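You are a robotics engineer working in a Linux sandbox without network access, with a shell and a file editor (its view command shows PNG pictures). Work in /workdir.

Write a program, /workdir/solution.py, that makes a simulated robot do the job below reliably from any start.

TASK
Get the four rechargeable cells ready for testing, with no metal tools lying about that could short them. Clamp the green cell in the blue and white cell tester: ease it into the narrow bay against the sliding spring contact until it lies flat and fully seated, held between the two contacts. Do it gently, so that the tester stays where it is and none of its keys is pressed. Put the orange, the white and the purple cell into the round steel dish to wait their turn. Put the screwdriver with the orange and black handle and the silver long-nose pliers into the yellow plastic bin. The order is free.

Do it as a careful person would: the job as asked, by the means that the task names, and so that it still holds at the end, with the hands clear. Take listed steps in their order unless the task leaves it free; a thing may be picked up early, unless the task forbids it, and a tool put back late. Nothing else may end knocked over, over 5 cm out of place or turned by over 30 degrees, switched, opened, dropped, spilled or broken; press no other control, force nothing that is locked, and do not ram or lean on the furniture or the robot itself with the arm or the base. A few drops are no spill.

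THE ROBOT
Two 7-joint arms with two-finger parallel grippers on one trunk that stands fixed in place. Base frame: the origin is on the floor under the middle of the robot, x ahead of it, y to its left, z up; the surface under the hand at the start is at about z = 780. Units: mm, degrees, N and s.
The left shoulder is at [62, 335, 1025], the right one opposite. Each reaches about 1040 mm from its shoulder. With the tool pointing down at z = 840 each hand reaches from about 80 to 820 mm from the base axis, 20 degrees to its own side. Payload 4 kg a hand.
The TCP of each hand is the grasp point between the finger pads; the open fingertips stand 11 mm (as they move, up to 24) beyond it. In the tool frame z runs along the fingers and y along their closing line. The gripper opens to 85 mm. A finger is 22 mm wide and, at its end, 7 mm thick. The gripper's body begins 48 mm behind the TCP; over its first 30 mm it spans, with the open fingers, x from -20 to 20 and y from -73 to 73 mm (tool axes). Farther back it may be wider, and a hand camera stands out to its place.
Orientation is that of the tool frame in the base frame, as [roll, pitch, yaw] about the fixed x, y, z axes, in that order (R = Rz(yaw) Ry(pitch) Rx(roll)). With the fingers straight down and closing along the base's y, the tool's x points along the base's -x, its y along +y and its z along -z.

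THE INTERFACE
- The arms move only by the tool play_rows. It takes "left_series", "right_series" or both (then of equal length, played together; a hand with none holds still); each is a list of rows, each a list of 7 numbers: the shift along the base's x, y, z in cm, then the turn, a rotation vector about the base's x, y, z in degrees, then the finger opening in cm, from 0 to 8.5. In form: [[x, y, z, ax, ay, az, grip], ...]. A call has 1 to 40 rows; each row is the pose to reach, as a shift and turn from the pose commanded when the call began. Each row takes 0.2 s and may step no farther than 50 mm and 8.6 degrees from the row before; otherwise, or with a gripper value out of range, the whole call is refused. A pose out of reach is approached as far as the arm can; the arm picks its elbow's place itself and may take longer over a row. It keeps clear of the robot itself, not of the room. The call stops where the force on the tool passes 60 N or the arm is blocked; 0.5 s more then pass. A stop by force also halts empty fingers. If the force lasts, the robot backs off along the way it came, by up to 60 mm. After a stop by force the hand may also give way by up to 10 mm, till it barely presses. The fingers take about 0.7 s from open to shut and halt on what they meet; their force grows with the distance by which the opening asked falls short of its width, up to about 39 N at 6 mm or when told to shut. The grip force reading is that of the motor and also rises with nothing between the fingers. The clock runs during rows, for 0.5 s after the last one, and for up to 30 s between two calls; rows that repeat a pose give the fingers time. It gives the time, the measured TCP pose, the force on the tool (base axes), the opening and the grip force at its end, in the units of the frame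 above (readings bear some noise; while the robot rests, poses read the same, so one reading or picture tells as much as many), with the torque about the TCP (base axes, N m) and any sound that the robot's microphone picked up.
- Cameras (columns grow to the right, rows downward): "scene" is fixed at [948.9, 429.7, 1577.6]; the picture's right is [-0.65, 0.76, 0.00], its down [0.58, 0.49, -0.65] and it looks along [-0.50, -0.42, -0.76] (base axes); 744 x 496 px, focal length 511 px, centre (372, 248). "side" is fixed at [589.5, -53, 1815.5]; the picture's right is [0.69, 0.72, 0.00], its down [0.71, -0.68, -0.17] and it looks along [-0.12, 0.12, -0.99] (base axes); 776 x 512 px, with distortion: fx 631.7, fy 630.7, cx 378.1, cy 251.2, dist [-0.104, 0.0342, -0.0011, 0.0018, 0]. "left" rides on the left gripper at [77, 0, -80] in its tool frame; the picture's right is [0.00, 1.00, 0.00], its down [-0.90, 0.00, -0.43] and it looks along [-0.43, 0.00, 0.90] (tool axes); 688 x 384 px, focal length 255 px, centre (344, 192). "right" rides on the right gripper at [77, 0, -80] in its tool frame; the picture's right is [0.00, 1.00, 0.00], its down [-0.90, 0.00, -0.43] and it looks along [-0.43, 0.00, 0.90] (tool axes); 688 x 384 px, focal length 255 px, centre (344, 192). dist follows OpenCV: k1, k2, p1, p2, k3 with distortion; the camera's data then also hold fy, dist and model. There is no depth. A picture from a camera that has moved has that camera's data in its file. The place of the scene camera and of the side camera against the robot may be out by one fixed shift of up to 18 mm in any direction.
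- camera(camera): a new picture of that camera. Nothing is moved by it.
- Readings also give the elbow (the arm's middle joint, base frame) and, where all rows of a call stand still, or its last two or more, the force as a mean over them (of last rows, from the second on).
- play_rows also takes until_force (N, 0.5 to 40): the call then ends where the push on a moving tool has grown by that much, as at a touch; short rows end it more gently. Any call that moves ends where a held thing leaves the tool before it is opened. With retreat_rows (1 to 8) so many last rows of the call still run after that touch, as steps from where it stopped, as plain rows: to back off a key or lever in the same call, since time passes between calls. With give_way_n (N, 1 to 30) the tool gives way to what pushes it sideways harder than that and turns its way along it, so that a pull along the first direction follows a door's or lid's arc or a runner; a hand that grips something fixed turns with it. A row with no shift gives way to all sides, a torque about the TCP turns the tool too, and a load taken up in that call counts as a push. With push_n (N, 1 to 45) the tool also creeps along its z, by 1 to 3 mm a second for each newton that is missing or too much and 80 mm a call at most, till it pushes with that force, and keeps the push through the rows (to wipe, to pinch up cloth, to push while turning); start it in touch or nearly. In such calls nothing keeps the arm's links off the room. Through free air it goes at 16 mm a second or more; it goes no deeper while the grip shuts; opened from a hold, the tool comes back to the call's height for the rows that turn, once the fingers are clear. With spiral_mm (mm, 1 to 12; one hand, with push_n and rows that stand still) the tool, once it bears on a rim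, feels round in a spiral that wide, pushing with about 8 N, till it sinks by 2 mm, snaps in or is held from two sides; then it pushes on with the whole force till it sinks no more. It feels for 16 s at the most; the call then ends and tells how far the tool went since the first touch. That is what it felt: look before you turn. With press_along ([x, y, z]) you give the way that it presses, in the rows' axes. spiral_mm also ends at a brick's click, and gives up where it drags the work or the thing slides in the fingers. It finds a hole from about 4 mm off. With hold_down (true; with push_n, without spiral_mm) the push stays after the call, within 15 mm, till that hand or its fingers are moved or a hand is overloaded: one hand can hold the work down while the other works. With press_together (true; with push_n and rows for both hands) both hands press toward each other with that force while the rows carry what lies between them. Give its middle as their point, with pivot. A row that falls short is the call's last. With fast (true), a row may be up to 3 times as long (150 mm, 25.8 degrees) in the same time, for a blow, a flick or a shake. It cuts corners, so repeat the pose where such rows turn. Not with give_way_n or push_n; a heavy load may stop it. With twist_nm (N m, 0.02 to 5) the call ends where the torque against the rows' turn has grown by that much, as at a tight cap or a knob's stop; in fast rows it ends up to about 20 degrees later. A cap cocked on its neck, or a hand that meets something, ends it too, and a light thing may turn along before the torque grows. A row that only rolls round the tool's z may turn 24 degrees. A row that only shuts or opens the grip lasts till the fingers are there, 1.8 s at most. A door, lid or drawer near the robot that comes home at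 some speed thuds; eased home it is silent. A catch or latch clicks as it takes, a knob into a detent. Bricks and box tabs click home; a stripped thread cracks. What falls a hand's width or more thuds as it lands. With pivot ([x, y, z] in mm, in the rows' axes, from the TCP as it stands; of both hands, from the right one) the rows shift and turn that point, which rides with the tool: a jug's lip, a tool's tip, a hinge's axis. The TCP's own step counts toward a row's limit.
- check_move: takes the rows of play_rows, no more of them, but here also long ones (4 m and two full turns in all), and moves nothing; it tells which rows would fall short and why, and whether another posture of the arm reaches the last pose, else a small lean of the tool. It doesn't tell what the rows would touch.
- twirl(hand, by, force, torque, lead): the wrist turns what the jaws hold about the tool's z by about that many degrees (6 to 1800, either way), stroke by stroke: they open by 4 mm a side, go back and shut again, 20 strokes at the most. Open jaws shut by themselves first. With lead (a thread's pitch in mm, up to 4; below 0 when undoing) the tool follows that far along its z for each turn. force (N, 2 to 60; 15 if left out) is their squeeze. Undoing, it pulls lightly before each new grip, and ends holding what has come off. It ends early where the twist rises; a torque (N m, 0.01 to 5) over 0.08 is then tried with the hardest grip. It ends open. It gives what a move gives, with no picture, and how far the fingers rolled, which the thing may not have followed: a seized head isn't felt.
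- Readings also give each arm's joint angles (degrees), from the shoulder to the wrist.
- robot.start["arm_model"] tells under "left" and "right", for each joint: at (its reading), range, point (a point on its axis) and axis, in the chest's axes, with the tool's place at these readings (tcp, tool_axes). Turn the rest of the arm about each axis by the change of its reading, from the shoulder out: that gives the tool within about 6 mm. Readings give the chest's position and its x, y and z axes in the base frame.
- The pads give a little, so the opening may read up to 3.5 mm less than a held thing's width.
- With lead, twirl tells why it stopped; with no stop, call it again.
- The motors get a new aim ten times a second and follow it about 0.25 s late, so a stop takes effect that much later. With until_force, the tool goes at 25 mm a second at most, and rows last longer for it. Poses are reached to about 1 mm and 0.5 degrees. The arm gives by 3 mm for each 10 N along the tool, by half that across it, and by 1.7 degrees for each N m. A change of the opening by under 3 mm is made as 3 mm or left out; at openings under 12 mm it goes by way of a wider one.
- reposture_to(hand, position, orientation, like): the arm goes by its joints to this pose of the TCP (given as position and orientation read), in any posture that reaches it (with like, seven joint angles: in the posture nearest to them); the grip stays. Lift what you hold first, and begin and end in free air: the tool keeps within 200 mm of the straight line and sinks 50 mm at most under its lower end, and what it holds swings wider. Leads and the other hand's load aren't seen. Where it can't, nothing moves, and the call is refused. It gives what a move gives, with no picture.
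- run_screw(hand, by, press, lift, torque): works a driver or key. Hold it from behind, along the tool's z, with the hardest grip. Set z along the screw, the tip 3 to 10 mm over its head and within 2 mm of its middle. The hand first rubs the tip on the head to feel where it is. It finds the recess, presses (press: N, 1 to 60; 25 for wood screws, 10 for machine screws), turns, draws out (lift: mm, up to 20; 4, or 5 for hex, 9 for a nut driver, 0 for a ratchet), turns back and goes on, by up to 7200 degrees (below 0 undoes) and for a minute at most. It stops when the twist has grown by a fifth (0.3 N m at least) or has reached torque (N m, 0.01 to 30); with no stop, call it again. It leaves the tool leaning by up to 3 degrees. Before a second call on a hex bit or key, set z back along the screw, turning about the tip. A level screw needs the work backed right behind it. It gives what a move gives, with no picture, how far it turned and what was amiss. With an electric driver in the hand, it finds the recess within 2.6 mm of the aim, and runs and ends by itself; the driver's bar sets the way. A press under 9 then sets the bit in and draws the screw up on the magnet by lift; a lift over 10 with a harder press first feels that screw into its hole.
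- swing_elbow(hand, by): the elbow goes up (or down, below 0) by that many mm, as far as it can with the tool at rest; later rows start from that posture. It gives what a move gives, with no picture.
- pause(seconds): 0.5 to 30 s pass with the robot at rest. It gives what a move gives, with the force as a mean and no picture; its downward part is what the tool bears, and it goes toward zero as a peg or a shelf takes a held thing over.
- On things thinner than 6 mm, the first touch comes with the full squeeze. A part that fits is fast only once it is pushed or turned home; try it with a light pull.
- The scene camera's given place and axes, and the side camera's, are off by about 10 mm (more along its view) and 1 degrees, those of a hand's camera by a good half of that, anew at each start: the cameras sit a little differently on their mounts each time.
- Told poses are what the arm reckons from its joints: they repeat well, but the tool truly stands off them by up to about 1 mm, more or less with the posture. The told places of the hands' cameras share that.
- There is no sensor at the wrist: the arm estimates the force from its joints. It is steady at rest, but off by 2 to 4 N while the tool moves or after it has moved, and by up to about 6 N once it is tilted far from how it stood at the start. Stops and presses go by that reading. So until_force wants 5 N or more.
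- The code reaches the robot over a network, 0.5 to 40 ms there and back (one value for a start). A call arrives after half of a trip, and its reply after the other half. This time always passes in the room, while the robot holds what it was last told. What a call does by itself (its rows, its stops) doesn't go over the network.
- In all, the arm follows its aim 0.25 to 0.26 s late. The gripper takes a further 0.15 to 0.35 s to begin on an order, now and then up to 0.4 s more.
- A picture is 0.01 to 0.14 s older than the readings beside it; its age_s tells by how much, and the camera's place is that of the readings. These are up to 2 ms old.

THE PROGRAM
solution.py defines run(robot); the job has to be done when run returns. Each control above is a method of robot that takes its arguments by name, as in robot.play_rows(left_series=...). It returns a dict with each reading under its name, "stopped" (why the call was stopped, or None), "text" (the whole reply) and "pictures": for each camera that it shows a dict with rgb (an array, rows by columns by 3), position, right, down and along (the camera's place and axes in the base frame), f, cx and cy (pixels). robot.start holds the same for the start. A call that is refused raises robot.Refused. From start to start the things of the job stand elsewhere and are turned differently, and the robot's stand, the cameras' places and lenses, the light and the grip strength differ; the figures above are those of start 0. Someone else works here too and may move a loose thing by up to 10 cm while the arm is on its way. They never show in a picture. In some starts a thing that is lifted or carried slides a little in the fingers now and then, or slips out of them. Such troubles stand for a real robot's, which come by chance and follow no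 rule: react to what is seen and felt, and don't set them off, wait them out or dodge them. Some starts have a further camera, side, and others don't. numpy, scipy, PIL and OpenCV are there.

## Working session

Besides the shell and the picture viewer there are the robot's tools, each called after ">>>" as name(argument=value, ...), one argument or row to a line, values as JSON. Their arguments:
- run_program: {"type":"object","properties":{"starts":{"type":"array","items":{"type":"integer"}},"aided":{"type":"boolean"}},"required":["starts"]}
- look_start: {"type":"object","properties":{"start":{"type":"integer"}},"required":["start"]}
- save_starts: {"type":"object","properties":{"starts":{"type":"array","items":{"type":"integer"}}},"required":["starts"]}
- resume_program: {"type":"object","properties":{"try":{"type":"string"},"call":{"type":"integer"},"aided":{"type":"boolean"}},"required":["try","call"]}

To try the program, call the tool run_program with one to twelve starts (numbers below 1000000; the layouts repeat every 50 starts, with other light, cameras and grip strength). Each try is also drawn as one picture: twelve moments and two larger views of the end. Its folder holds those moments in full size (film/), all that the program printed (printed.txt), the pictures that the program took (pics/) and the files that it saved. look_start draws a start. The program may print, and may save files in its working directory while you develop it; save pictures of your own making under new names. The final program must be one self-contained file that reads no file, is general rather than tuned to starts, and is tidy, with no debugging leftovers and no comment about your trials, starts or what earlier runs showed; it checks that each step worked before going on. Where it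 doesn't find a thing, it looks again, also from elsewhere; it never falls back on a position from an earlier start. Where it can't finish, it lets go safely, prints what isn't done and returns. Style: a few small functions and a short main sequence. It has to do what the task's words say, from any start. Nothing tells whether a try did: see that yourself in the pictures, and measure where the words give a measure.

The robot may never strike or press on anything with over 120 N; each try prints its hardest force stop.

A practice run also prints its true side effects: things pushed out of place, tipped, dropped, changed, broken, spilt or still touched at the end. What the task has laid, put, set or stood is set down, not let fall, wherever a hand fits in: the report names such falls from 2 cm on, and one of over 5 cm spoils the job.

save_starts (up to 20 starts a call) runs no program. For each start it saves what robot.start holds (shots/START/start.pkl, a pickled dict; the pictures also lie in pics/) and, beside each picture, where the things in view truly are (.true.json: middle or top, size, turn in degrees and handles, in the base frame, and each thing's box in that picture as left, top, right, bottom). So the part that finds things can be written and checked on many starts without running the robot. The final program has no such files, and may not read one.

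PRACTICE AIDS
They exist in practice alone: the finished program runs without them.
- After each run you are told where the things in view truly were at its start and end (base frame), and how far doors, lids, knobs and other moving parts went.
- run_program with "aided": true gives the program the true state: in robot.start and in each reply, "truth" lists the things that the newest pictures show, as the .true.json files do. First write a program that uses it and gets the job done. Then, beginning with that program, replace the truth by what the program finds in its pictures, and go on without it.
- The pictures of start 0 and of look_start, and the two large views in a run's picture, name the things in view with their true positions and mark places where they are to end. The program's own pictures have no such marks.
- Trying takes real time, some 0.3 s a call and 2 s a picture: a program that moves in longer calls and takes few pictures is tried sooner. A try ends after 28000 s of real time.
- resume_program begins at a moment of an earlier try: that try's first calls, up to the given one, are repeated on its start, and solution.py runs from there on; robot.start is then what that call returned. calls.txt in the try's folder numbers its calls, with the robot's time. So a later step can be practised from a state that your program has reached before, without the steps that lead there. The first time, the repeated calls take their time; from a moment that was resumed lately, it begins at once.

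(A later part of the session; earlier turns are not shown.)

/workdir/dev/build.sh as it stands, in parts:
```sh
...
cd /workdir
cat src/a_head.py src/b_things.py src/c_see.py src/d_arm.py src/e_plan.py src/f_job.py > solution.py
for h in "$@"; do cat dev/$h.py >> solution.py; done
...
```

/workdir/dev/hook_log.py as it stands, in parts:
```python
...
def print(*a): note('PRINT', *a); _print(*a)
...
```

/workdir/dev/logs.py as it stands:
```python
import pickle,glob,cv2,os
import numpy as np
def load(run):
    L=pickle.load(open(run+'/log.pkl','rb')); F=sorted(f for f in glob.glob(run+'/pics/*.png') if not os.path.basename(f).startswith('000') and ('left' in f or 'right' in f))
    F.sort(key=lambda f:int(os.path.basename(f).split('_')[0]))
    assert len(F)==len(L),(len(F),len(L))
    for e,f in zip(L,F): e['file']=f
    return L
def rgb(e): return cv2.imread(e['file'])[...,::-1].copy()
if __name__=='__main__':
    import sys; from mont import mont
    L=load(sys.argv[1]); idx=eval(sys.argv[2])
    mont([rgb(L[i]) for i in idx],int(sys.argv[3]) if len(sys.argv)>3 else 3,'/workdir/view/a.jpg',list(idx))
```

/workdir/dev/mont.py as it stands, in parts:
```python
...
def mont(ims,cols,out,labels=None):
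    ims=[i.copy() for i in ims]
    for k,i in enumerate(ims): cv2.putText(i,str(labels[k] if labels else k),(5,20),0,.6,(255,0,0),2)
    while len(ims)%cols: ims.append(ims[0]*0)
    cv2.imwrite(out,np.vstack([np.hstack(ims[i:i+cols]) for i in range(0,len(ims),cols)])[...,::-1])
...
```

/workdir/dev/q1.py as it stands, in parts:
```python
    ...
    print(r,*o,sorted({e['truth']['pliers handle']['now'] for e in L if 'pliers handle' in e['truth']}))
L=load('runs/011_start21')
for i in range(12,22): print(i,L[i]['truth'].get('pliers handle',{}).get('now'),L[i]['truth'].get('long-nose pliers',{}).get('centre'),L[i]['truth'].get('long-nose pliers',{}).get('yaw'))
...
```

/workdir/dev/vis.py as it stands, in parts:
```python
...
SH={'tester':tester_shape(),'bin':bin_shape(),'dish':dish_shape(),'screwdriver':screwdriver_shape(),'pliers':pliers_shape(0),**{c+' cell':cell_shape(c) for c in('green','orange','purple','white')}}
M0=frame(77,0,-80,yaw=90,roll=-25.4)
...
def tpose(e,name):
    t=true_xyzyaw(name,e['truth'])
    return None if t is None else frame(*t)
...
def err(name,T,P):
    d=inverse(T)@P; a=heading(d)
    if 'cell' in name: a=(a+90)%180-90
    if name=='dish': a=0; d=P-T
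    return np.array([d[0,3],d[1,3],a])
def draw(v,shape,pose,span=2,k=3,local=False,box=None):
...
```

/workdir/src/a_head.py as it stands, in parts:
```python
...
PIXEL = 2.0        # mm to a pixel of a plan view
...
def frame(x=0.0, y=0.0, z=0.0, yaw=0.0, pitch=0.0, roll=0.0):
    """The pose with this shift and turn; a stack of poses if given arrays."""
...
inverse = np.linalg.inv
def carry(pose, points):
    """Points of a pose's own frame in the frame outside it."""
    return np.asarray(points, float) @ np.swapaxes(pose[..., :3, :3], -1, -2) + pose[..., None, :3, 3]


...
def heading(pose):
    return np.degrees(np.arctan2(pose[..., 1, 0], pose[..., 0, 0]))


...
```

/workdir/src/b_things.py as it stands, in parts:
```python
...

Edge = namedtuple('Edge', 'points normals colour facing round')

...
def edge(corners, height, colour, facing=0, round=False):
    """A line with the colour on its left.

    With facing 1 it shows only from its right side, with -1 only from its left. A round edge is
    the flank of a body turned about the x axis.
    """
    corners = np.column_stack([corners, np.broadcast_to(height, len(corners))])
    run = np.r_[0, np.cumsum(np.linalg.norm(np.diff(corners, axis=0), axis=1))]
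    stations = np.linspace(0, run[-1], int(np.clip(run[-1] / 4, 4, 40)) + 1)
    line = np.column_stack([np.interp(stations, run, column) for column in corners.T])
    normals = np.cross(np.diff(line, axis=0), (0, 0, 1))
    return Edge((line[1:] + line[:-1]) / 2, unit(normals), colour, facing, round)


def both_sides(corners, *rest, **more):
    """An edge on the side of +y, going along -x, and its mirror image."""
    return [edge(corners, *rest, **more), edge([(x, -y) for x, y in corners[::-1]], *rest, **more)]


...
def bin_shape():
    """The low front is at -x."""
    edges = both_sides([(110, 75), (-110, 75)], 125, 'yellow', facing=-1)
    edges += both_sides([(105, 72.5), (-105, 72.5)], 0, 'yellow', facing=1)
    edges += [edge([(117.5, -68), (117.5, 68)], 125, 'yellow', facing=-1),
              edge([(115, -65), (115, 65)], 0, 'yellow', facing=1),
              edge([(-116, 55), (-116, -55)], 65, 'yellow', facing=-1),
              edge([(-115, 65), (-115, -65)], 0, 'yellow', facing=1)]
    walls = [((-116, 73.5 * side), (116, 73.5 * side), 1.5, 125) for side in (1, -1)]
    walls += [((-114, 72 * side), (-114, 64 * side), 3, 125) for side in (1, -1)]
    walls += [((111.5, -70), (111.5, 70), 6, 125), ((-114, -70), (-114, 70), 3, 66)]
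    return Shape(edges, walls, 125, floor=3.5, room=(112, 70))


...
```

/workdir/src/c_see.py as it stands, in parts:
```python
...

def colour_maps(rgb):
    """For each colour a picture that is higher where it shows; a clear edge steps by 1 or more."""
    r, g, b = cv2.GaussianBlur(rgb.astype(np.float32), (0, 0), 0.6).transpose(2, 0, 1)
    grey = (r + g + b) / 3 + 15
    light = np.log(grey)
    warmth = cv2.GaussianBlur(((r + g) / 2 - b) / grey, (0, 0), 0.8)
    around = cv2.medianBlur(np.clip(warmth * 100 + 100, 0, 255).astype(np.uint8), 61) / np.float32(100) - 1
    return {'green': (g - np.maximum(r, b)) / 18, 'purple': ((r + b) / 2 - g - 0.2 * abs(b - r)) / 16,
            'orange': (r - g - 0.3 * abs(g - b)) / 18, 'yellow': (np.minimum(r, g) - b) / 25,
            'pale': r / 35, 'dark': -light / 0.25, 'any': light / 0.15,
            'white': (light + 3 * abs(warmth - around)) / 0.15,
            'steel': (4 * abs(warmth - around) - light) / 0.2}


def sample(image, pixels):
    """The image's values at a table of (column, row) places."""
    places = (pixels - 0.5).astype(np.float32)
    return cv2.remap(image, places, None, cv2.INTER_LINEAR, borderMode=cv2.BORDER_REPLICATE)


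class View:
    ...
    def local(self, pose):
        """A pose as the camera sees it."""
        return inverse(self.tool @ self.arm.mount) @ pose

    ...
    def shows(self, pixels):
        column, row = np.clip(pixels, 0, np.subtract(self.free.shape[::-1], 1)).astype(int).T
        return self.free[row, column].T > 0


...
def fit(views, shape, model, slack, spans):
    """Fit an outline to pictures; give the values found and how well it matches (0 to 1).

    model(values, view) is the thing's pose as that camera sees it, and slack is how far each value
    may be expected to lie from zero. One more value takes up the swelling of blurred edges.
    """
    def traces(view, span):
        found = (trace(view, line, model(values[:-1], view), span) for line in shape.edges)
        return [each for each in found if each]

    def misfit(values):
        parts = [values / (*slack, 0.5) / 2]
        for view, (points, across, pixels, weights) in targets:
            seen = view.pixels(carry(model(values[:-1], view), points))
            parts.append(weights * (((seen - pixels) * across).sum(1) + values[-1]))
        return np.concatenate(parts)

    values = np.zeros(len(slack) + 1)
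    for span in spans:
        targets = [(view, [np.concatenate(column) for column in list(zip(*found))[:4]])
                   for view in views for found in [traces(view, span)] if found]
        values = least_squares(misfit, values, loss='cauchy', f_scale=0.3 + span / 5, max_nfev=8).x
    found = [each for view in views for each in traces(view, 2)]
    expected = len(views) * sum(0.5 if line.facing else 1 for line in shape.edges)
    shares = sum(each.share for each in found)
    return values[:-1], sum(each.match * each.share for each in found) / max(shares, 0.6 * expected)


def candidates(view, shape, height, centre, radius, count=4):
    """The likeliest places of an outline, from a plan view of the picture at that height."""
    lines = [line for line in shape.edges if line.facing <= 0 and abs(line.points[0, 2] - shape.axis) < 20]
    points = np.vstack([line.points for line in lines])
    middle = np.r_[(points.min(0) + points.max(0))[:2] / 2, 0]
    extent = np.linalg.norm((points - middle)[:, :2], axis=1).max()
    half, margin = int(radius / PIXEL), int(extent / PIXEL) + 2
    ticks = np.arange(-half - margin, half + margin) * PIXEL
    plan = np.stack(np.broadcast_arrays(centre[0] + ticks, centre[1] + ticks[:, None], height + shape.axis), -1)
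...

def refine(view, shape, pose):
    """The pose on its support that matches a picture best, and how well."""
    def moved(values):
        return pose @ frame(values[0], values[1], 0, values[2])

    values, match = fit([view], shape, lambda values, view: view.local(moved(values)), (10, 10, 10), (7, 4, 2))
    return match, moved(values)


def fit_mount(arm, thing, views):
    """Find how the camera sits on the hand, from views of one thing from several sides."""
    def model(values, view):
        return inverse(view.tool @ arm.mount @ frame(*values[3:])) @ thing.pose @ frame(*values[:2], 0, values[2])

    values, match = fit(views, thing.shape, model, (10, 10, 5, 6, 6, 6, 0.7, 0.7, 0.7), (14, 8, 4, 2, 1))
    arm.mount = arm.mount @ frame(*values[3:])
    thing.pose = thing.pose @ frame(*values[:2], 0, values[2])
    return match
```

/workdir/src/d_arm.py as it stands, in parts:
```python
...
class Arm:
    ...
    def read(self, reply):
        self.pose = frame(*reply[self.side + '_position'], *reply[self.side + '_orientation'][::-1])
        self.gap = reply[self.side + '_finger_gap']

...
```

```bash
cd /workdir && python3 - <<'E'
import re
s=open('src/c_see.py').read()
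old=s[s.index("    def misfit(values):"):s.index("    found = [each for view in views for each in traces(view, 2)]")]
new='''    def misfit(values, tolerance):
        parts = [values / (*slack, 0.5) / 2]
        for view, (points, across, pixels, weights) in targets:
            seen = view.pixels(carry(model(values[:-1], view), points))
            off = ((seen - pixels) * across).sum(1) + values[-1]
            parts.append(weights * np.sign(off) * tolerance * np.sqrt(np.log1p((off / tolerance) ** 2)))
        return np.concatenate(parts)

    values = np.zeros(len(slack) + 1)
    for span in spans:
        targets = [(view, [np.concatenate(column) for column in list(zip(*found))[:4]])
                   for view in views for found in [traces(view, span)] if found]
        values = least_squares(misfit, values, args=[0.3 + span / 5], max_nfev=8).x
'''
s=s.replace(old,new)
open('src/c_see.py','w').write(s)
E
cat > dev/c1.py <<'E'
from vis import *
M={}
for r in sorted(glob.glob('runs/01[01]_*')):
    L=load(r); M[r]={}
    for side,name in (('left','bin'),('right','tester')):
        arm=NS(mount=M0); E=[e for e in L[:12] if e['side']==side and tpose(e,name) is not None]; V=[view(e,arm) for e in E]
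        T=next(p for p in (tpose(e,name) for e in E) if p is not None)
        t0=time.time(); c=candidates(V[0],SH[name],780,(500,0),400); rs=sorted([refine(V[0],SH[name],p) for p in c],key=lambda a:-a[0]); t1=time.time()
        out=[]
        for fl in (0,180) if name=='bin' else (0,):
            arm.mount=M0; th=NS(shape=SH[name],pose=rs[0][1]@frame(yaw=fl)); m=fit_mount(arm,th,V); out.append((m,arm.mount,th.pose))
        m,arm.mount,th.pose=max(out,key=lambda a:a[0]); d=inverse(M0)@arm.mount
        print(r[5:],side[0],len(V),np.round([a[0] for a in rs[:3]],2),err(name,T,rs[0][1]).round(0),np.round([o[0] for o in out],2),err(name,T,th.pose).round(1),d[:3,3].round(1),Rotation.from_matrix(d[:3,:3]).as_rotvec(degrees=True).round(2),f'{t1-t0:.1f} {time.time()-t1:.1f}')
        M[r][side]=arm.mount
pickle.dump(M,open('dev/mounts.pkl','wb'))
E
time python3 dev/c1.py
```

```text
010_start0 l 6 [0.48 0.43 0.33] [ 14.   3. 180.] [0.68 0.92] [-0.9 -0.4 -0. ] [ 1.5 -1.4  5.9] [0.05 0.38 0.07] 0.5 1.1
010_start0 r 6 [0.81 0.61 0.46] [-3.  1.  1.] [0.95] [-2.7 -1.2  0.3] [ 0.1 -0.4 -5.2] [-0.09 -0.09  0.55] 0.9 0.6
010_start28 l 6 [0.57 0.41 0.38] [ 15.   6. 179.] [0.61 0.93] [-1.4 -0.1 -0.4] [ 4.8  0.9 -1.9] [ 0.14  0.43 -0.28] 0.7 1.2
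010_start28 r 6 [0.89 0.65 0.59] [6. 4. 1.] [0.94] [-2.7 -1.   0.2] [-2.7  5.6  2.3] [-0.29  0.31  0.45] 0.9 0.6
011_start1 l 6 [0.94 0.62 0.53] [ 3. -3. -0.] [0.9  0.54] [-0.5  0.2 -0. ] [-2.4  3.9 -0.4] [-0.26  0.28  0.08] 0.7 1.1
011_start1 r 6 [0.81 0.57 0.5 ] [-12.  -3.  -0.] [0.94] [-1.2 -2.1  0.2] [ 3.8 -4.6 -6.5] [ 0.4  -0.17 -0.45] 0.9 0.6
011_start10 l 6 [0.67 0.39 0.35] [-2.  4.  0.] [0.84 0.56] [-0.8 -0.5  0.3] [-3.9  4.  -1.3] [ 0.14  0.05 -0.24] 0.7 1.2
011_start10 r 6 [0.97 0.97 0.6 ] [6. 6. 1.] [0.94] [-2.2 -1.2  0.2] [3.  3.  4.8] [-0.58 -0.01  0.76] 0.9 0.6
011_start12 l 6 [0.93 0.93 0.68] [-3. -4.  0.] [0.85 0.55] [-1.1 -0.2  0.4] [4.2 1.6 2.9] [ 0.13  0.12 -0.05] 0.8 1.2
011_start12 r 6 [0.9  0.9  0.61] [ 8. -1.  1.] [0.95] [-2.6 -1.1  0.3] [ 1.7  6.6 11.8] [ 0.4  -0.17  0.02] 0.9 0.6
011_start13 l 6 [0.3  0.3  0.21] [-3. -9. -0.] [0.91 0.57] [-0.4 -0.7 -0.2] [-5.7  0.4  8.9] [ 0.05 -0.68 -0.21] 0.8 1.2
011_start13 r 6 [0.75 0.6  0.5 ] [-9.  1.  1.] [0.94] [-2.4 -1.3  0.3] [  2.8  -0.4 -10.8] [-0.12 -0.43  0.02] 0.9 0.6
011_start2 l 6 [0.45 0.41 0.16] [ 32. -46.  90.] [0.33 0.28] [ 40.3 -43.8  90.2] [-6.1 -1.6 -9.7] [0.42 0.21 0.17] 0.8 1.2
011_start2 r 6 [0.7  0.47 0.46] [-7.  3.  0.] [0.95] [-2.2 -1.3  0.2] [ -2.2  -0.  -10.6] [-0.1   0.39 -0.19] 0.9 0.6
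011_start21 l 6 [0.38 0.38 0.21] [ 2. -3.  0.] [0.87 0.57] [-1.1  0.4  0.1] [ 2.4 -3.2 -5.4] [-0.   -0.05  0.09] 0.8 1.2
011_start21 r 6 [0.7  0.55 0.48] [-8. -4.  1.] [0.93] [-2.2 -1.5  0.3] [-0.9  0.4 -9.2] [ 0.27 -0.38 -0.  ] 0.9 0.6
011_start29 l 6 [0.98 0.67 0.66] [3. 4. 0.] [0.89 0.51] [-2.1 -0.1 -0.4] [-6.  -0.8  1.3] [ 0.46 -0.09  0.47] 0.8 1.3
011_start29 r 6 [0.77 0.48 0.28] [-9. -5.  0.] [0.92] [-2.  -1.2  0.3] [ -3.   -4.8 -11.2] [-0.1  -0.27 -0.24] 0.6 0.3
011_start3 l 6 [0.51 0.5  0.1 ] [ 34. -43.  89.] [0.29 0.32] [ 28.4 -33.6 -93.7] [ 2.7 -0.4 13.1] [ 0.6  -0.66  2.26] 0.5 0.9
011_start3 r 6 [0.95 0.95 0.61] [-3.  4.  0.] [0.95] [-2.3 -0.9  0.2] [7.1 0.9 9.5] [0.21 0.34 0.  ] 0.6 0.3
011_start5 l 6 [0.64 0.32 0.3 ] [-0.  9.  0.] [0.87 0.43] [-0.3  0.1  0.4] [ 5.4  0.9 -5.1] [ 0.85  0.39 -0.19] 0.5 0.7
011_start5 r 6 [0.83 0.53 0.51] [6. 1. 0.] [0.95] [-1.9 -1.1  0.3] [-2.8  7.7 -4.6] [-0.25 -0.21 -0.29] 0.6 0.3
011_start6 l 6 [0.88 0.6  0.55] [4. 3. 1.] [0.94 0.62] [-1.9 -0.  -0.8] [ 3.3 -2.9 -0.4] [0.34 0.28 1.28] 0.5 0.7
011_start6 r 6 [0.96 0.96 0.63] [-3. -5.  0.] [0.95] [-3.  -1.1  0.3] [-4.3  0.3  2.8] [0.51 0.31 0.1 ] 0.5 0.5
011_start7 l 6 [0.79 0.69 0.46] [-10.   2.   0.] [0.86 0.42] [-1.2  0.3  0.3] [ 3.   7.2 -0.8] [-0.01  0.34  0.12] 0.5 0.8
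011_start7 r 6 [0.72 0.56 0.46] [ 1. -2.  1.] [0.95] [-2.6 -1.4  0.3] [-4.7  7.3 -9.4] [-0.11 -0.27  0.23] 0.6 0.3
011_start9 l 6 [0.79 0.49 0.46] [-3.  4. -0.] [0.82 0.56] [-0.3 -0.1  0.2] [ 0.6  1.  -4.7] [ 0.92  0.23 -0.38] 0.6 0.8
011_start9 r 6 [0.74 0.46 0.46] [-5. 13.  1.] [0.95] [-2.1 -1.3  0.2] [ 6.9  5.6 -6.9] [-0.05  0.36  0.32] 0.7 0.5
real	0m47.374s
user	0m47.234s
sys	0m0.279s
```

```bash
cd /workdir && cat > dev/c2.py <<'E'
from vis import *
ims=[]
for r in ('runs/011_start2','runs/011_start3','runs/011_start13','runs/010_start0'):
    L=load(r); arm=NS(mount=M0); e=L[2]; v=view(e,arm); T=tpose(e,'bin')
    print(T[:3,3],heading(T))
    ims.append(draw(v,SH['bin'],T,7,k=1))
mont(ims,2,'view/a.jpg',range(4))
E
python3 dev/c2.py
```

```text
[335. 115. 780.] 0.0
[334. 123. 780.] -1.0
[435. 165. 780.] 0.0
[435. 165. 780.] 0.0
```

View /workdir/view/a.jpg

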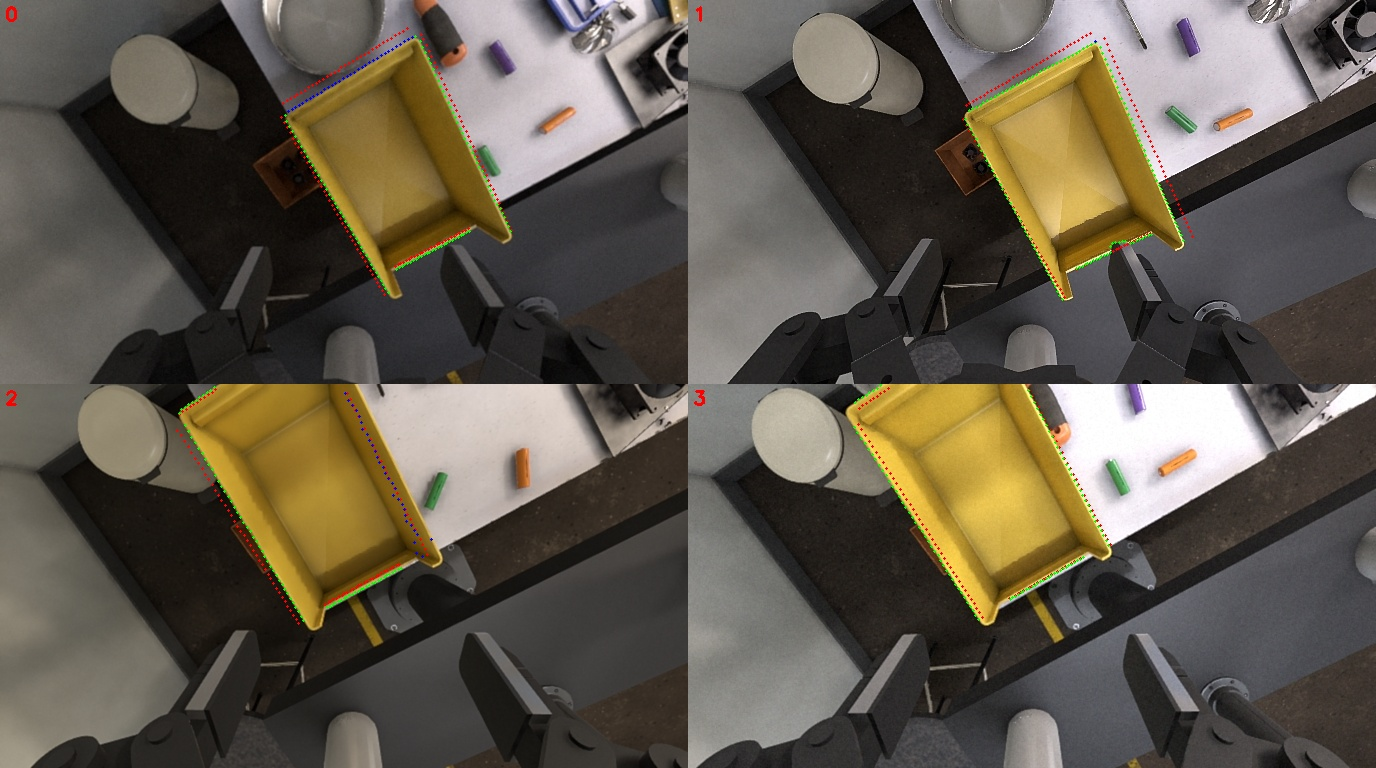

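```bash
cd /workdir && python3 - <<'E'
s=open('src/c_see.py').read()
old=s[s.index("def refine("):s.index("def fit_mount(")]
new='''def refine(view, shape, pose, lift=0.1):
    """The pose that matches a picture best, and how well; lift is how unsure its height is."""
    def model(values, view):
        return view.local(pose @ frame(*values))

    values, match = fit([view], shape, model, (10, 10, lift, 10), (7, 4, 2))
    return match, pose @ frame(*values)


'''
s=s.replace(old,new)
open('src/c_see.py','w').write(s)
E
cat > dev/c1.py <<'E'
from vis import *
M={}
for r in sorted(glob.glob('runs/01[01]_*')):
    L=load(r); M[r]={}
    for side,name in (('left','bin'),('right','tester')):
        arm=NS(mount=M0); E=[e for e in L[:12] if e['side']==side and tpose(e,name) is not None]; V=[view(e,arm) for e in E]
        T=next(p for p in (tpose(e,name) for e in E) if p is not None)
        t0=time.time(); c=[p for h in (770,780,790) for p in candidates(V[0],SH[name],h,(500,0),400)]; rs=sorted([refine(V[0],SH[name],p,8) for p in c],key=lambda a:-a[0]); t1=time.time()
        out=[]; P=rs[0][1].copy(); P[2,3]=780
        for fl in (0,180) if name=='bin' else (0,):
            arm.mount=M0; th=NS(shape=SH[name],pose=P@frame(yaw=fl)); m=fit_mount(arm,th,V); out.append((m,arm.mount,th.pose))
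        m,arm.mount,th.pose=max(out,key=lambda a:a[0]); d=inverse(M0)@arm.mount
        if name=='bin': print(r[5:],side[0],len(V),np.round([a[0] for a in rs[:5]],2),err(name,T,rs[0][1]).round(0),np.round([o[0] for o in out],2),err(name,T,th.pose).round(1),d[:3,3].round(1),f'{t1-t0:.1f} {time.time()-t1:.1f}')
        M[r][side]=arm.mount
pickle.dump(M,open('dev/mounts.pkl','wb'))
E
time python3 dev/c1.py; python3 - <<'E'
import json,glob
Y=[]
for s in range(35):
    for f in glob.glob(f'shots/{s}/pics/*scene.true.json'):
        T=json.load(open(f)); T=T if isinstance(T,list) else T.get('things',T)
        Y+= [round(t['yaw']) for t in T if t['name']=='hardware bin']
print(Y)
E
```

```text
010_start0 l 6 [0.89 0.87 0.8  0.8  0.8 ] [-0.  2. -0.] [0.92 0.55] [-1.  -0.4 -0. ] [ 1.5 -1.5  5.9] 1.7 0.8
010_start28 l 6 [0.89 0.88 0.86 0.65 0.65] [ 15.   5. 179.] [0.66 0.93] [-1.4 -0.1 -0.4] [ 4.8  0.9 -1.9] 1.6 0.7
011_start1 l 6 [0.56 0.55 0.55 0.55 0.54] [  30.   -5. -180.] [0.64 0.51] [ 24.7   0.2 180. ] [-1.7  2.  -3.2] 1.3 0.6
011_start10 l 6 [0.74 0.7  0.68 0.63 0.62] [  19.    4. -180.] [0.48 0.84] [-0.8 -0.5  0.3] [-3.9  4.  -1.3] 1.4 0.6
011_start12 l 6 [0.85 0.68 0.68 0.68 0.66] [-4. -5.  0.] [0.85 0.55] [-1.1 -0.2  0.4] [4.3 1.5 2.9] 2.0 1.1
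011_start13 l 6 [0.96 0.95 0.76 0.76 0.75] [ -4. -10.  -0.] [0.91 0.57] [-0.4 -0.7 -0.2] [-5.7  0.4  8.9] 1.7 0.7
011_start2 l 6 [0.83 0.81 0.75 0.63 0.62] [-8. -1.  1.] [0.84 0.55] [-0.8  0.2  0.1] [ -6.6  -1.8 -10.6] 1.3 0.7
011_start21 l 6 [0.73 0.71 0.69 0.59 0.56] [  27.   -5. -180.] [0.66 0.53] [ 2.530e+01 -1.000e-01  1.797e+02] [ 1.3  0.3 -7.1] 1.4 0.6
011_start29 l 6 [0.82 0.82 0.8  0.8  0.68] [3. 4. 0.] [0.89 0.5 ] [-2.1 -0.1 -0.4] [-6.  -0.8  1.3] 1.7 0.8
011_start3 l 6 [0.81 0.81 0.81 0.66 0.62] [-4.  4. -1.] [0.92 0.57] [-1.2 -1.  -0.5] [  2.7   0.7 -12.5] 1.7 0.8
011_start5 l 6 [0.83 0.82 0.81 0.63 0.63] [-0.  9.  0.] [0.87 0.41] [-0.3  0.1  0.4] [ 5.4  0.9 -5.1] 1.9 0.7
011_start6 l 6 [0.71 0.71 0.7  0.62 0.61] [  18.    5. -179.] [0.6  0.94] [-1.9 -0.  -0.8] [ 3.3 -2.9 -0.4] 1.4 0.8
011_start7 l 6 [0.66 0.48 0.48 0.45 0.44] [-11.   3.   0.] [0.87 0.57] [-1.2  0.3  0.3] [ 3.   7.2 -0.8] 1.4 0.7
011_start9 l 6 [0.79 0.77 0.77 0.64 0.64] [-3.  4. -0.] [0.82 0.56] [-0.3 -0.1  0.2] [ 0.6  1.  -4.7] 1.4 0.6
[-90, -90, -90, -91, -90, -90, -7, 105, -90, -90, 87, -90, 71, -90, -90, -104, -74, -90, -95, -90, -90, 92, -90, 72, 93, -90, -90, -90, -84, 88, -92, -90, -90, 95, 72]
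real	1m8.043s
user	1m8.037s
sys	0m0.300s
```

```bash
cd /workdir && python3 - <<'E'
s=open('src/c_see.py').read()
old=s[s.index("def candidates("):s.index("def refine(")]
new='''def slopes(view, colour, plan):
    """How a colour falls off along x and y at a grid of places in the room."""
    pixels = view.pixels(carry(view.local(frame()), plan))
    flat = cv2.GaussianBlur(sample(cv2.GaussianBlur(view.maps[colour], (0, 0), 0.7), pixels), (0, 0), 0.7)
    slope = -(cv2.Sobel(flat, -1, 1, 0) + 1j * cv2.Sobel(flat, -1, 0, 1)) / 4 * view.shows(pixels)
    slope = (slope / np.hypot(abs(slope), 0.5)) ** (2 if colour == 'any' else 1)
    return slope.real.astype(np.float32), slope.imag.astype(np.float32)


def candidates(view, shape, centre, radius, count=4):
    """The likeliest poses of an outline round a place on its support, from plan views of a picture."""
    points = np.vstack([line.points for line in shape.edges])
    middle = (points.min(0) + points.max(0)) / 2 * (1, 1, 0)
    extent = np.linalg.norm((points - middle)[:, :2], axis=1).max()
    half, margin = int(radius / PIXEL), int(extent / PIXEL) + 2
    ticks = np.arange(-half - margin, half + margin) * PIXEL
    plan = centre + np.stack(np.broadcast_arrays(ticks, ticks[:, None], 0), -1)
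    layers = [(line.colour, round(line.points[:, 2].mean())) for line in shape.edges]
    fields = {layer: slopes(view, layer[0], plan + (0, 0, layer[1])) for layer in set(layers)}

    best, best_yaw = np.zeros((2, 2 * half, 2 * half), np.float32)
    for yaw in np.arange(0, 360, min(np.degrees(5 / extent), 10)):
        score, turn = np.zeros_like(best), frame(yaw=yaw)
        for line, layer in zip(shape.edges, layers):
            stride = 1 + len(line.points) // 9
            places = np.rint(carry(turn, line.points[::stride] - middle)[:, :2] / PIXEL).astype(int) + margin
            normals = (carry(turn, line.normals[::stride]) @ (1, 1j, 0)) ** (2 if line.colour == 'any' else 1)
            for (column, row), normal in zip(places, normals * line.weight / len(places)):
                for field, part in zip(fields[layer], (normal.real, normal.imag)):
                    cv2.scaleAdd(field[row:row + 2 * half, column:column + 2 * half], part, score, score)
        best_yaw[score > best] = yaw
        best = np.maximum(best, score)

    best /= sum(line.weight for line in shape.edges)
    peaks = np.argwhere((best == cv2.dilate(best, np.ones((9, 9)))) & (best > 0.15))
    peaks = sorted(map(tuple, peaks), key=lambda peak: -best[peak])[:count]
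    return [frame(*plan[row + margin, column + margin], best_yaw[row, column]) @ frame(*-middle)
            for row, column in peaks]


'''
s=s.replace(old,new)
s=s.replace("expected = len(views) * sum(0.5 if line.facing else 1 for line in shape.edges)","expected = len(views) * sum(line.weight for line in shape.edges)")
open('src/c_see.py','w').write(s)
s=open('src/b_things.py').read()
s=s.replace("'points normals colour facing round'","'points normals colour facing round weight'").replace("colour, facing, round)\n","colour, facing, round, 0.5 if facing else 1)\n")
open('src/b_things.py','w').write(s)
E
sed -i 's/candidates(V\[0\],SH\[name\],h,(500,0),400)/candidates(V[0],SH[name],np.array([500,0,h]),400)/' dev/c1.py; time python3 dev/c1.py
```

```text
010_start0 l 6 [0.22 0.21 0.18 0.18 0.17] [-26.  16. -90.] [0.12 0.32] [-21.7  22.9  91. ] [  1.4 -24.9  16. ] 3.5 0.8
010_start28 l 6 [0.72 0.72 0.61 0.6  0.54] [41.  4. -1.] [0.48 0.66] [ 2.540e+01 -1.000e-01  1.797e+02] [ 4.9  1.1 -4. ] 2.8 0.6
011_start1 l 6 [0.58 0.48 0.45 0.4  0.4 ] [  30.   -5. -180.] [0.64 0.51] [ 24.8   0.2 180. ] [-1.7  2.  -3.3] 2.8 0.7
011_start10 l 6 [0.74 0.68 0.62 0.44 0.39] [  19.    4. -180.] [0.48 0.84] [-0.8 -0.5  0.4] [-3.9  4.1 -1.3] 3.5 0.8
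011_start12 l 6 [0.62 0.33 0.17 0.17 0.16] [-13.  -4.   0.] [0.85 0.55] [-1.1 -0.2  0.4] [4.2 1.6 2.9] 3.1 0.7
011_start13 l 6 [0.24 0.2  0.2  0.14 0.14] [-26. -21. -90.] [0.27 0.22] [-33.7  -8.5 -87.7] [-28.1   3.9 -21.5] 3.0 0.6
011_start2 l 6 [0.63 0.58 0.48 0.32 0.32] [  24.   -2. -180.] [0.62 0.84] [-0.8  0.2  0.1] [ -6.6  -1.8 -10.6] 3.0 1.1
011_start21 l 6 [0.73 0.52 0.51 0.47 0.45] [  27.   -5. -180.] [0.66 0.53] [ 2.530e+01 -1.000e-01  1.797e+02] [ 1.3  0.3 -7.1] 2.8 0.7
011_start29 l 6 [0.44 0.4  0.39 0.39 0.21] [-29.  33.  90.] [0.27 0.18] [-31.6  19.8  89.5] [ -7.5  14.5 -21.5] 3.1 0.6
011_start3 l 6 [0.61 0.58 0.32 0.32 0.3 ] [ 26.   3. 179.] [0.63 0.92] [-1.2 -1.  -0.6] [  2.7   0.7 -12.5] 3.1 0.6
011_start5 l 6 [0.63 0.63 0.32 0.32 0.2 ] [  30.    9. -180.] [0.65 0.53] [ 2.47e+01  1.00e-01 -1.80e+02] [ 3.9  0.4 -7.1] 2.9 0.6
011_start6 l 6 [0.7  0.61 0.56 0.45 0.45] [  18.    4. -179.] [0.6  0.94] [-1.9 -0.  -0.8] [ 3.3 -2.9 -0.4] 3.7 0.8
011_start7 l 6 [0.52 0.51 0.51 0.48 0.47] [19.  2.  0.] [0.85 0.64] [-1.2  0.2  0.3] [ 2.4  6.9 -0.7] 3.1 0.6
011_start9 l 6 [0.64 0.64 0.42 0.31 0.31] [ 28.   4. 180.] [0.65 0.5 ] [ 2.46e+01 -1.00e-01  1.80e+02] [ 0.3 -0.2 -6.4] 3.3 0.7
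real	1m26.377s
user	1m26.198s
sys	0m0.620s
```

```bash
cd /workdir && python3 - <<'E'
s=open('src/c_see.py').read()
old=s[s.index("def slopes("):s.index("def candidates(")]
new='''def slopes(view, plan, colour, height, facing):
    """How a colour falls off along x and y at a grid of places, where such an edge can show."""
    room = view.local(frame(z=height))
    pixels = view.pixels(carry(room, plan))
    flat = cv2.GaussianBlur(sample(cv2.GaussianBlur(view.maps[colour], (0, 0), 0.7), pixels), (0, 0), 0.7)
    slope = -(cv2.Sobel(flat, -1, 1, 0) + 1j * cv2.Sobel(flat, -1, 0, 1)) / 4
    toward = (inverse(room)[:3, 3] - plan) @ (1, -1j, 0)
    slope *= view.shows(pixels) & (facing * (slope * toward).real >= 0)
    slope = (slope / np.hypot(abs(slope), 0.5)) ** (2 if colour == 'any' else 1)
    return slope.real.astype(np.float32), slope.imag.astype(np.float32)


'''
s=s.replace(old,new)
s=s.replace("round(line.points[:, 2].mean())) for","round(line.points[:, 2].mean()), line.facing) for").replace("slopes(view, layer[0], plan + (0, 0, layer[1]))","slopes(view, plan, *layer)")
open('src/c_see.py','w').write(s)
E
time python3 dev/c1.py
```

```text
010_start0 l 6 [0.9  0.88 0.86 0.86 0.85] [-0.  2. -0.] [0.92 0.55] [-1.  -0.4 -0. ] [ 1.5 -1.4  5.9] 3.8 0.8
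010_start28 l 6 [0.86 0.6  0.6  0.54 0.53] [ 16.   4. 179.] [0.66 0.93] [-1.4 -0.1 -0.4] [ 4.8  0.9 -1.9] 5.1 1.1
011_start1 l 6 [0.69 0.68 0.66 0.61 0.57] [51. -3. -0.] [0.51 0.43] [47.5  0.2 -0. ] [-1.5  2.7 -3. ] 5.0 1.1
011_start10 l 6 [0.74 0.74 0.7  0.68 0.51] [  19.    4. -180.] [0.48 0.84] [-0.8 -0.5  0.3] [-3.9  4.  -1.3] 5.4 1.2
011_start12 l 6 [0.86 0.7  0.68 0.68 0.67] [-4. -5.  0.] [0.85 0.55] [-1.1 -0.2  0.4] [4.2 1.5 2.9] 3.3 1.0
011_start13 l 6 [0.96 0.76 0.76 0.73 0.45] [ -4. -10.  -0.] [0.91 0.57] [-0.4 -0.7 -0.2] [-5.7  0.4  8.9] 3.8 1.1
011_start2 l 6 [0.77 0.77 0.74 0.58 0.45] [   6.   -2. -180.] [0.54 0.84] [-0.8  0.2  0.1] [ -6.6  -1.8 -10.6] 4.1 0.7
011_start21 l 6 [0.69 0.69 0.62 0.58 0.52] [  27.   -5. -180.] [0.65 0.53] [ 2.530e+01 -1.000e-01  1.797e+02] [ 1.3  0.3 -7.1] 4.7 1.0
011_start29 l 6 [0.81 0.68 0.63 0.44 0.43] [3. 4. 0.] [0.89 0.51] [-2.1 -0.1 -0.4] [-6.  -0.8  1.3] 4.9 0.7
011_start3 l 6 [0.77 0.76 0.65 0.61 0.59] [ 10.   3. 179.] [0.57 0.92] [-1.2 -1.  -0.5] [  2.7   0.7 -12.5] 3.7 0.9
011_start5 l 6 [0.84 0.83 0.76 0.76 0.66] [-0.  9.  0.] [0.87 0.44] [-0.3  0.1  0.4] [ 5.4  0.9 -5.1] 5.4 1.1
011_start6 l 6 [0.71 0.71 0.71 0.62 0.61] [  18.    5. -179.] [0.6  0.94] [-1.9 -0.  -0.8] [ 3.2 -2.9 -0.4] 5.7 1.2
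011_start7 l 6 [0.46 0.45 0.43 0.43 0.39] [-38. -33. -90.] [0.25 0.32] [-26.6 -46.6  90.2] [17.5 13.8  9.6] 3.2 1.2
011_start9 l 6 [0.77 0.77 0.77 0.76 0.76] [-3.  4. -0.] [0.82 0.55] [-0.3 -0.1  0.2] [ 0.6  1.  -4.7] 3.4 0.6
real	2m1.838s
user	2m1.803s
sys	0m0.444s
```

```bash
cd /workdir && cat > dev/c2.py <<'E'
from vis import *
ims=[]
for r in ('runs/011_start1','runs/011_start21','runs/011_start7'):
    L=load(r); arm=NS(mount=M0); e=L[2]; v=view(e,arm); T=tpose(e,'bin')
    ims.append(draw(v,SH['bin'],T,7,k=1))
    g=lambda m,s:np.repeat(np.clip(m*s+40,0,255).astype('u1')[...,None],3,2)
    ims.append(g(v.maps['yellow'],40))
    r_,g_,b_=cv2.GaussianBlur(v.rgb.astype('f4'),(0,0),.6).transpose(2,0,1)
    ims.append(g((np.minimum(r_,g_)-b_)/(np.maximum(r_,g_)+20)*4,60))
mont(ims,3,'view/a.jpg',range(9))
E
python3 dev/c2.py
```

```text
(no output)
```

View /workdir/view/a.jpg

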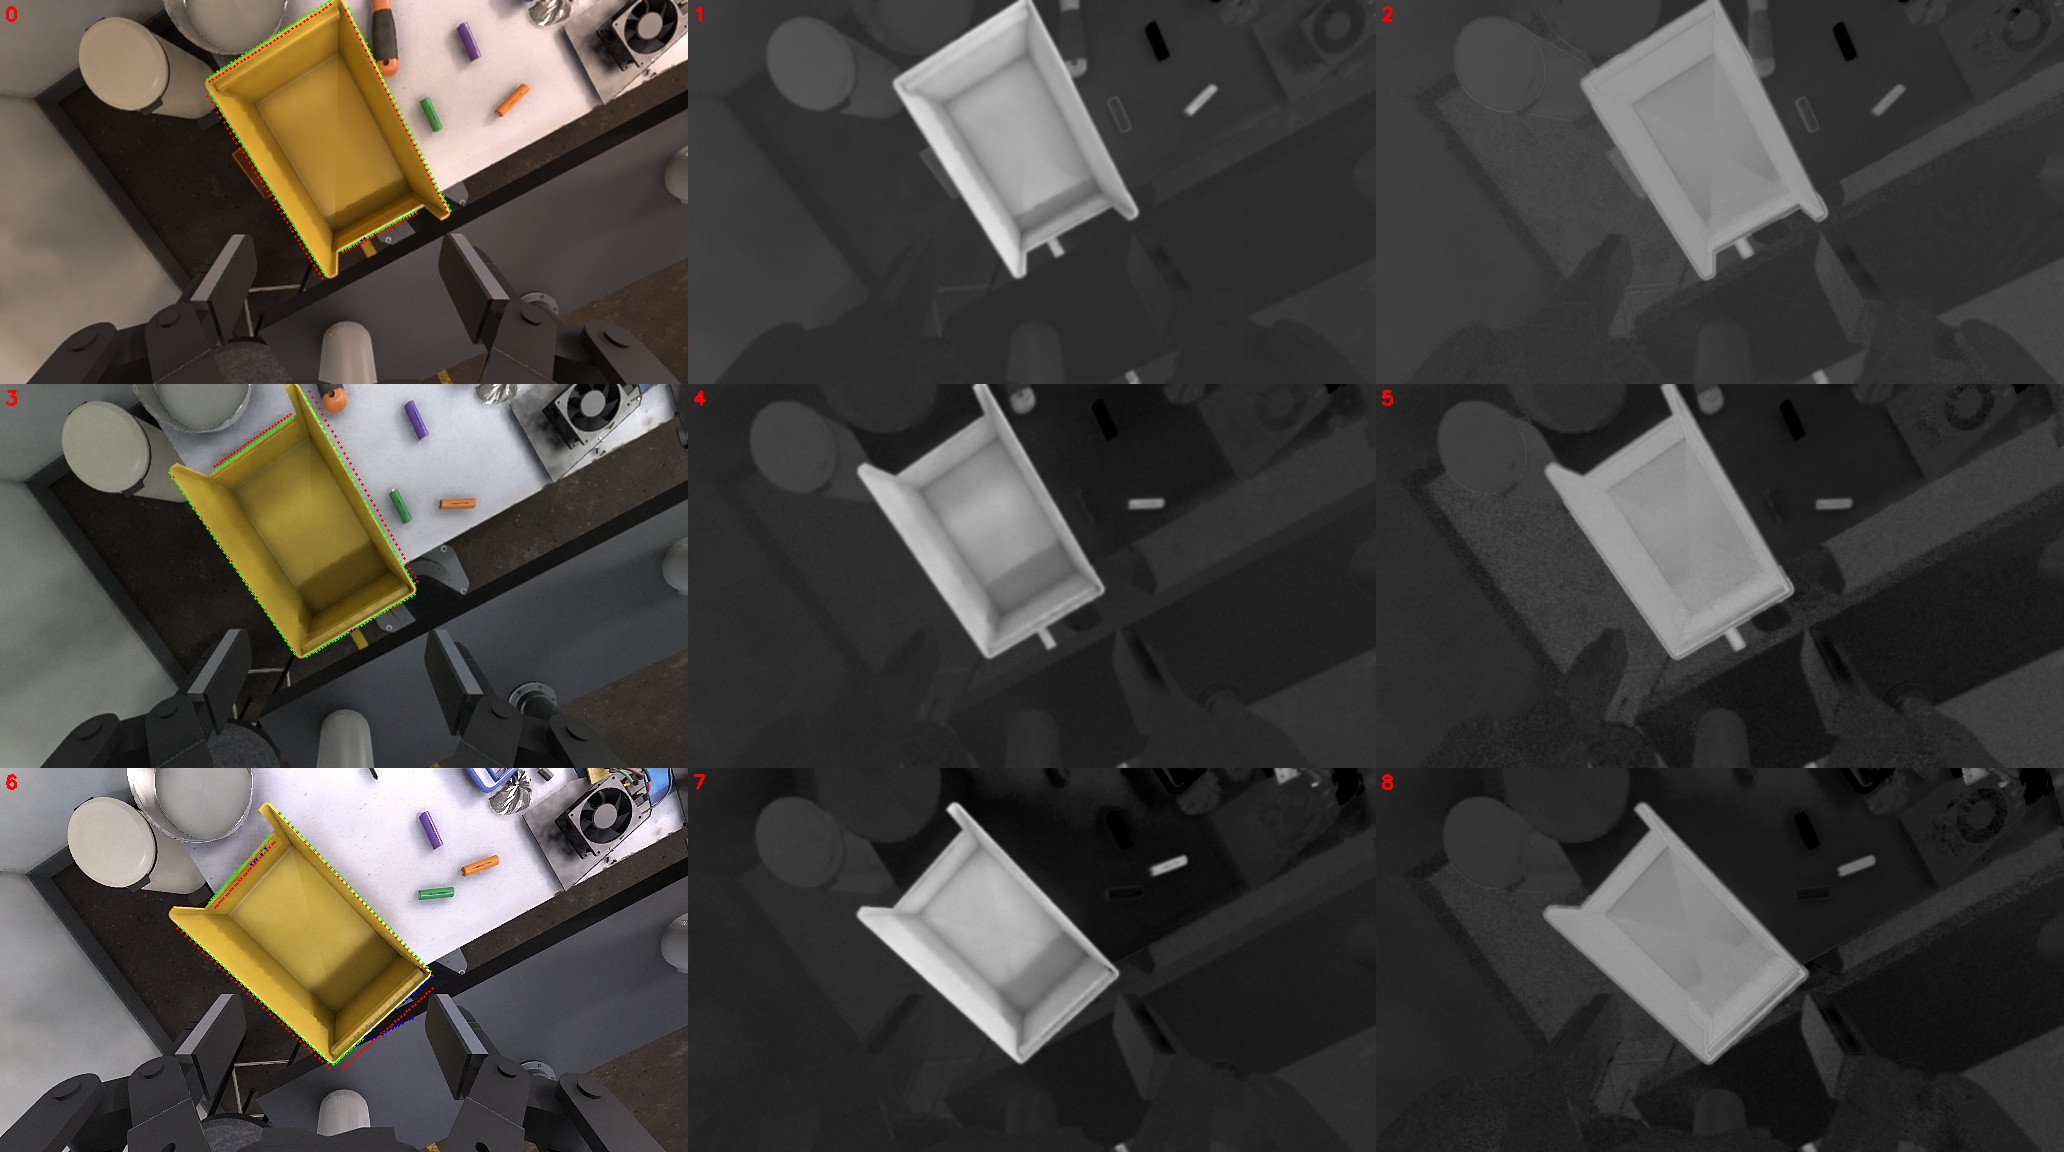

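```bash
cd /workdir && python3 - <<'E'
s=open('src/c_see.py').read()
s=s.replace("'yellow': (np.minimum(r, g) - b) / 25,","'yellow': (np.minimum(r, g) - b) / (r + 20) / 0.25,")
open('src/c_see.py','w').write(s)
s=open('src/b_things.py').read()
s=s.replace("""    edges += both_sides([(105, 72.5), (-105, 72.5)], 0, 'yellow', facing=1)
""","""    edges += both_sides([(105, 72.5), (-105, 72.5)], 0, 'yellow', facing=1)
    edges += both_sides([(-117, 73.5), (-117, 69.5)], 125, 'yellow', facing=-1)
""")
open('src/b_things.py','w').write(s)
E
time python3 dev/c1.py
```

```text
010_start0 l 6 [0.88 0.88 0.87 0.61 0.48] [ 1.  3. -1.] [0.71 0.55] [-0.9  0.8 -0.1] [ 1.1 -2.2  5.8] 3.5 0.7
010_start28 l 6 [0.84 0.84 0.43 0.43 0.31] [ 2.  6. -1.] [0.73 0.45] [-0.5  1.2 -0.2] [ 4.3  3.5 -1.5] 3.4 0.7
011_start1 l 6 [0.72 0.71 0.71 0.53 0.45] [ 3. -2. -0.] [0.67 0.51] [-0.8  1.6 -0.2] [-2.3  3.9  0.4] 3.2 0.6
011_start10 l 6 [0.54 0.54 0.5  0.49 0.49] [ 20.   3. 180.] [0.46 0.64] [-0.1 -2.   0.4] [-6.1  2.5 -0.1] 3.4 0.6
011_start12 l 6 [0.75 0.56 0.55 0.47 0.45] [-4. -6. -0.] [0.58 0.57] [-0.5 -1.9  0.5] [2.7 1.4 3.3] 3.4 0.7
011_start13 l 6 [0.69 0.64 0.64 0.63 0.55] [-2. -8. -1.] [0.69 0.58] [-0.   0.5 -0.1] [-6.  -0.1  8.6] 3.5 1.0
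011_start2 l 6 [0.76 0.58 0.44 0.42 0.41] [-8. -0.  0.] [0.67 0.5 ] [-1.   1.7  0.1] [ -6.3  -1.1 -10.5] 3.5 0.7
011_start21 l 6 [0.57 0.57 0.51 0.51 0.4 ] [ 3. -4.  0.] [0.69 0.59] [-0.4 -0.2 -0.3] [ 2.9 -4.4 -4.7] 3.3 0.7
011_start29 l 6 [0.81 0.79 0.47 0.45 0.45] [ 4.  3. -0.] [0.76 0.28] [-1.7 -1.6 -0.6] [-5.9 -0.8  1.6] 3.7 0.8
011_start3 l 6 [0.84 0.83 0.45 0.45 0.43] [-4.  5. -1.] [0.75 0.57] [-0.8  0.3 -0.6] [  1.7   1.7 -12.5] 3.5 0.7
011_start5 l 6 [0.82 0.81 0.61 0.44 0.43] [-0. 10.  0.] [0.68 0.41] [-1.5  1.8 -0.3] [ 2.2  0.  -3.4] 4.2 0.8
011_start6 l 6 [0.64 0.63 0.62 0.42 0.42] [4. 1. 1.] [0.76 0.55] [-1.1  0.5 -0.1] [ 2.8 -4.1  0.7] 3.4 0.6
011_start7 l 6 [0.74 0.48 0.36 0.31 0.31] [-11.  -0.   0.] [0.72 0.6 ] [-1.6 -0.8  0. ] [ 2.9  8.9 -1.4] 4.0 0.7
011_start9 l 6 [0.84 0.84 0.84 0.44 0.44] [-3.  5. -1.] [0.71 0.51] [0.  1.2 0.2] [ 0.8  2.1 -4.5] 3.5 0.7
real	1m30.320s
user	1m30.193s
sys	0m0.564s
```

```bash
cd /workdir && python3 - <<'E'
s=open('src/c_see.py').read()
s=s.replace("'yellow': (np.minimum(r, g) - b) / (r + 20) / 0.25,","'yellow': (np.minimum(r, g) - b) / 25,")
s=s.replace("""    flat = cv2.GaussianBlur(sample(cv2.GaussianBlur(view.maps[colour], (0, 0), 0.7), pixels), (0, 0), 0.7)
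""","""    image = np.clip(view.maps[colour], 0, 2) if colour in HUES else view.maps[colour]
    flat = cv2.GaussianBlur(sample(cv2.GaussianBlur(image, (0, 0), 0.7), pixels), (0, 0), 0.7)
""")
s=s.replace("def colour_maps(rgb):","HUES = ('green', 'purple', 'orange', 'yellow')\n\n\ndef colour_maps(rgb):")
open('src/c_see.py','w').write(s)
E
time python3 dev/c1.py
```

```text
010_start0 l 6 [0.89 0.88 0.86 0.64 0.51] [ 0.  2. -0.] [0.88 0.68] [-0.7 -0.4 -0.1] [ 1.2 -0.7  5.6] 5.5 1.2
010_start28 l 6 [0.95 0.94 0.92 0.53 0.5 ] [ 2.  4. -1.] [0.89 0.48] [-0.9 -0.  -0.5] [ 5.2  2.6 -2.4] 3.2 0.7
011_start1 l 6 [0.54 0.54 0.47 0.46 0.45] [ 50. -43. -90.] [0.42 0.11] [ 42.8 -41.8 -90.4] [-2.6  5.2 -1.1] 4.5 0.9
011_start10 l 6 [0.6  0.57 0.56 0.45 0.45] [  19.    4. -180.] [0.38 0.62] [-0.7 -0.5  0.4] [-3.9  4.1 -1.4] 3.5 0.7
011_start12 l 6 [0.48 0.45 0.44 0.44 0.44] [ -26.   -4. -180.] [0.38 0.63] [-1.1 -0.2  0.4] [4.3 1.5 2.9] 4.0 0.8
011_start13 l 6 [0.94 0.93 0.92 0.62 0.59] [ -3. -10.  -0.] [0.88 0.68] [-0.1 -0.7 -0.2] [-6.   0.7  8.6] 3.6 0.7
011_start2 l 6 [0.86 0.85 0.51 0.42 0.39] [-8. -2.  0.] [0.78 0.63] [-0.6  0.1  0.1] [ -6.9  -1.7 -10.7] 3.7 0.8
011_start21 l 6 [0.51 0.49 0.48 0.47 0.47] [-21.  32.  90.] [0.23 0.3 ] [-15.7  43.5 -90.2] [ 2.1  0.7 -3.9] 3.7 0.7
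011_start29 l 6 [0.78 0.76 0.73 0.45 0.44] [3. 4. 0.] [0.73 0.41] [-2.  -0.1 -0.4] [-6.3 -0.7  1.3] 5.8 1.1
011_start3 l 6 [0.85 0.85 0.75 0.51 0.51] [-4.  4. -1.] [0.85 0.66] [-0.9 -1.  -0.5] [  2.6   1.1 -12.8] 4.5 1.1
011_start5 l 6 [0.86 0.86 0.86 0.51 0.51] [-0.  9.  0.] [0.84 0.37] [-0.1  0.1  0.5] [ 5.2  1.1 -5.2] 4.8 1.0
011_start6 l 6 [0.61 0.5  0.46 0.43 0.41] [  16.   12. -179.] [0.45 0.84] [-1.9 -0.  -0.8] [ 3.5 -2.8 -0.6] 3.7 0.7
011_start7 l 6 [0.47 0.31 0.31 0.31 0.3 ] [-28.  45.  90.] [0.26 0.19] [-17.7  47.2  90.1] [ 6.2 15.7 -3.7] 4.0 1.1
011_start9 l 6 [0.84 0.84 0.84 0.51 0.5 ] [-3.  4. -0.] [0.84 0.65] [-0.3 -0.1  0.1] [ 0.5  1.  -4.8] 5.8 1.0
real	1m53.311s
user	1m52.765s
sys	0m0.359s
```

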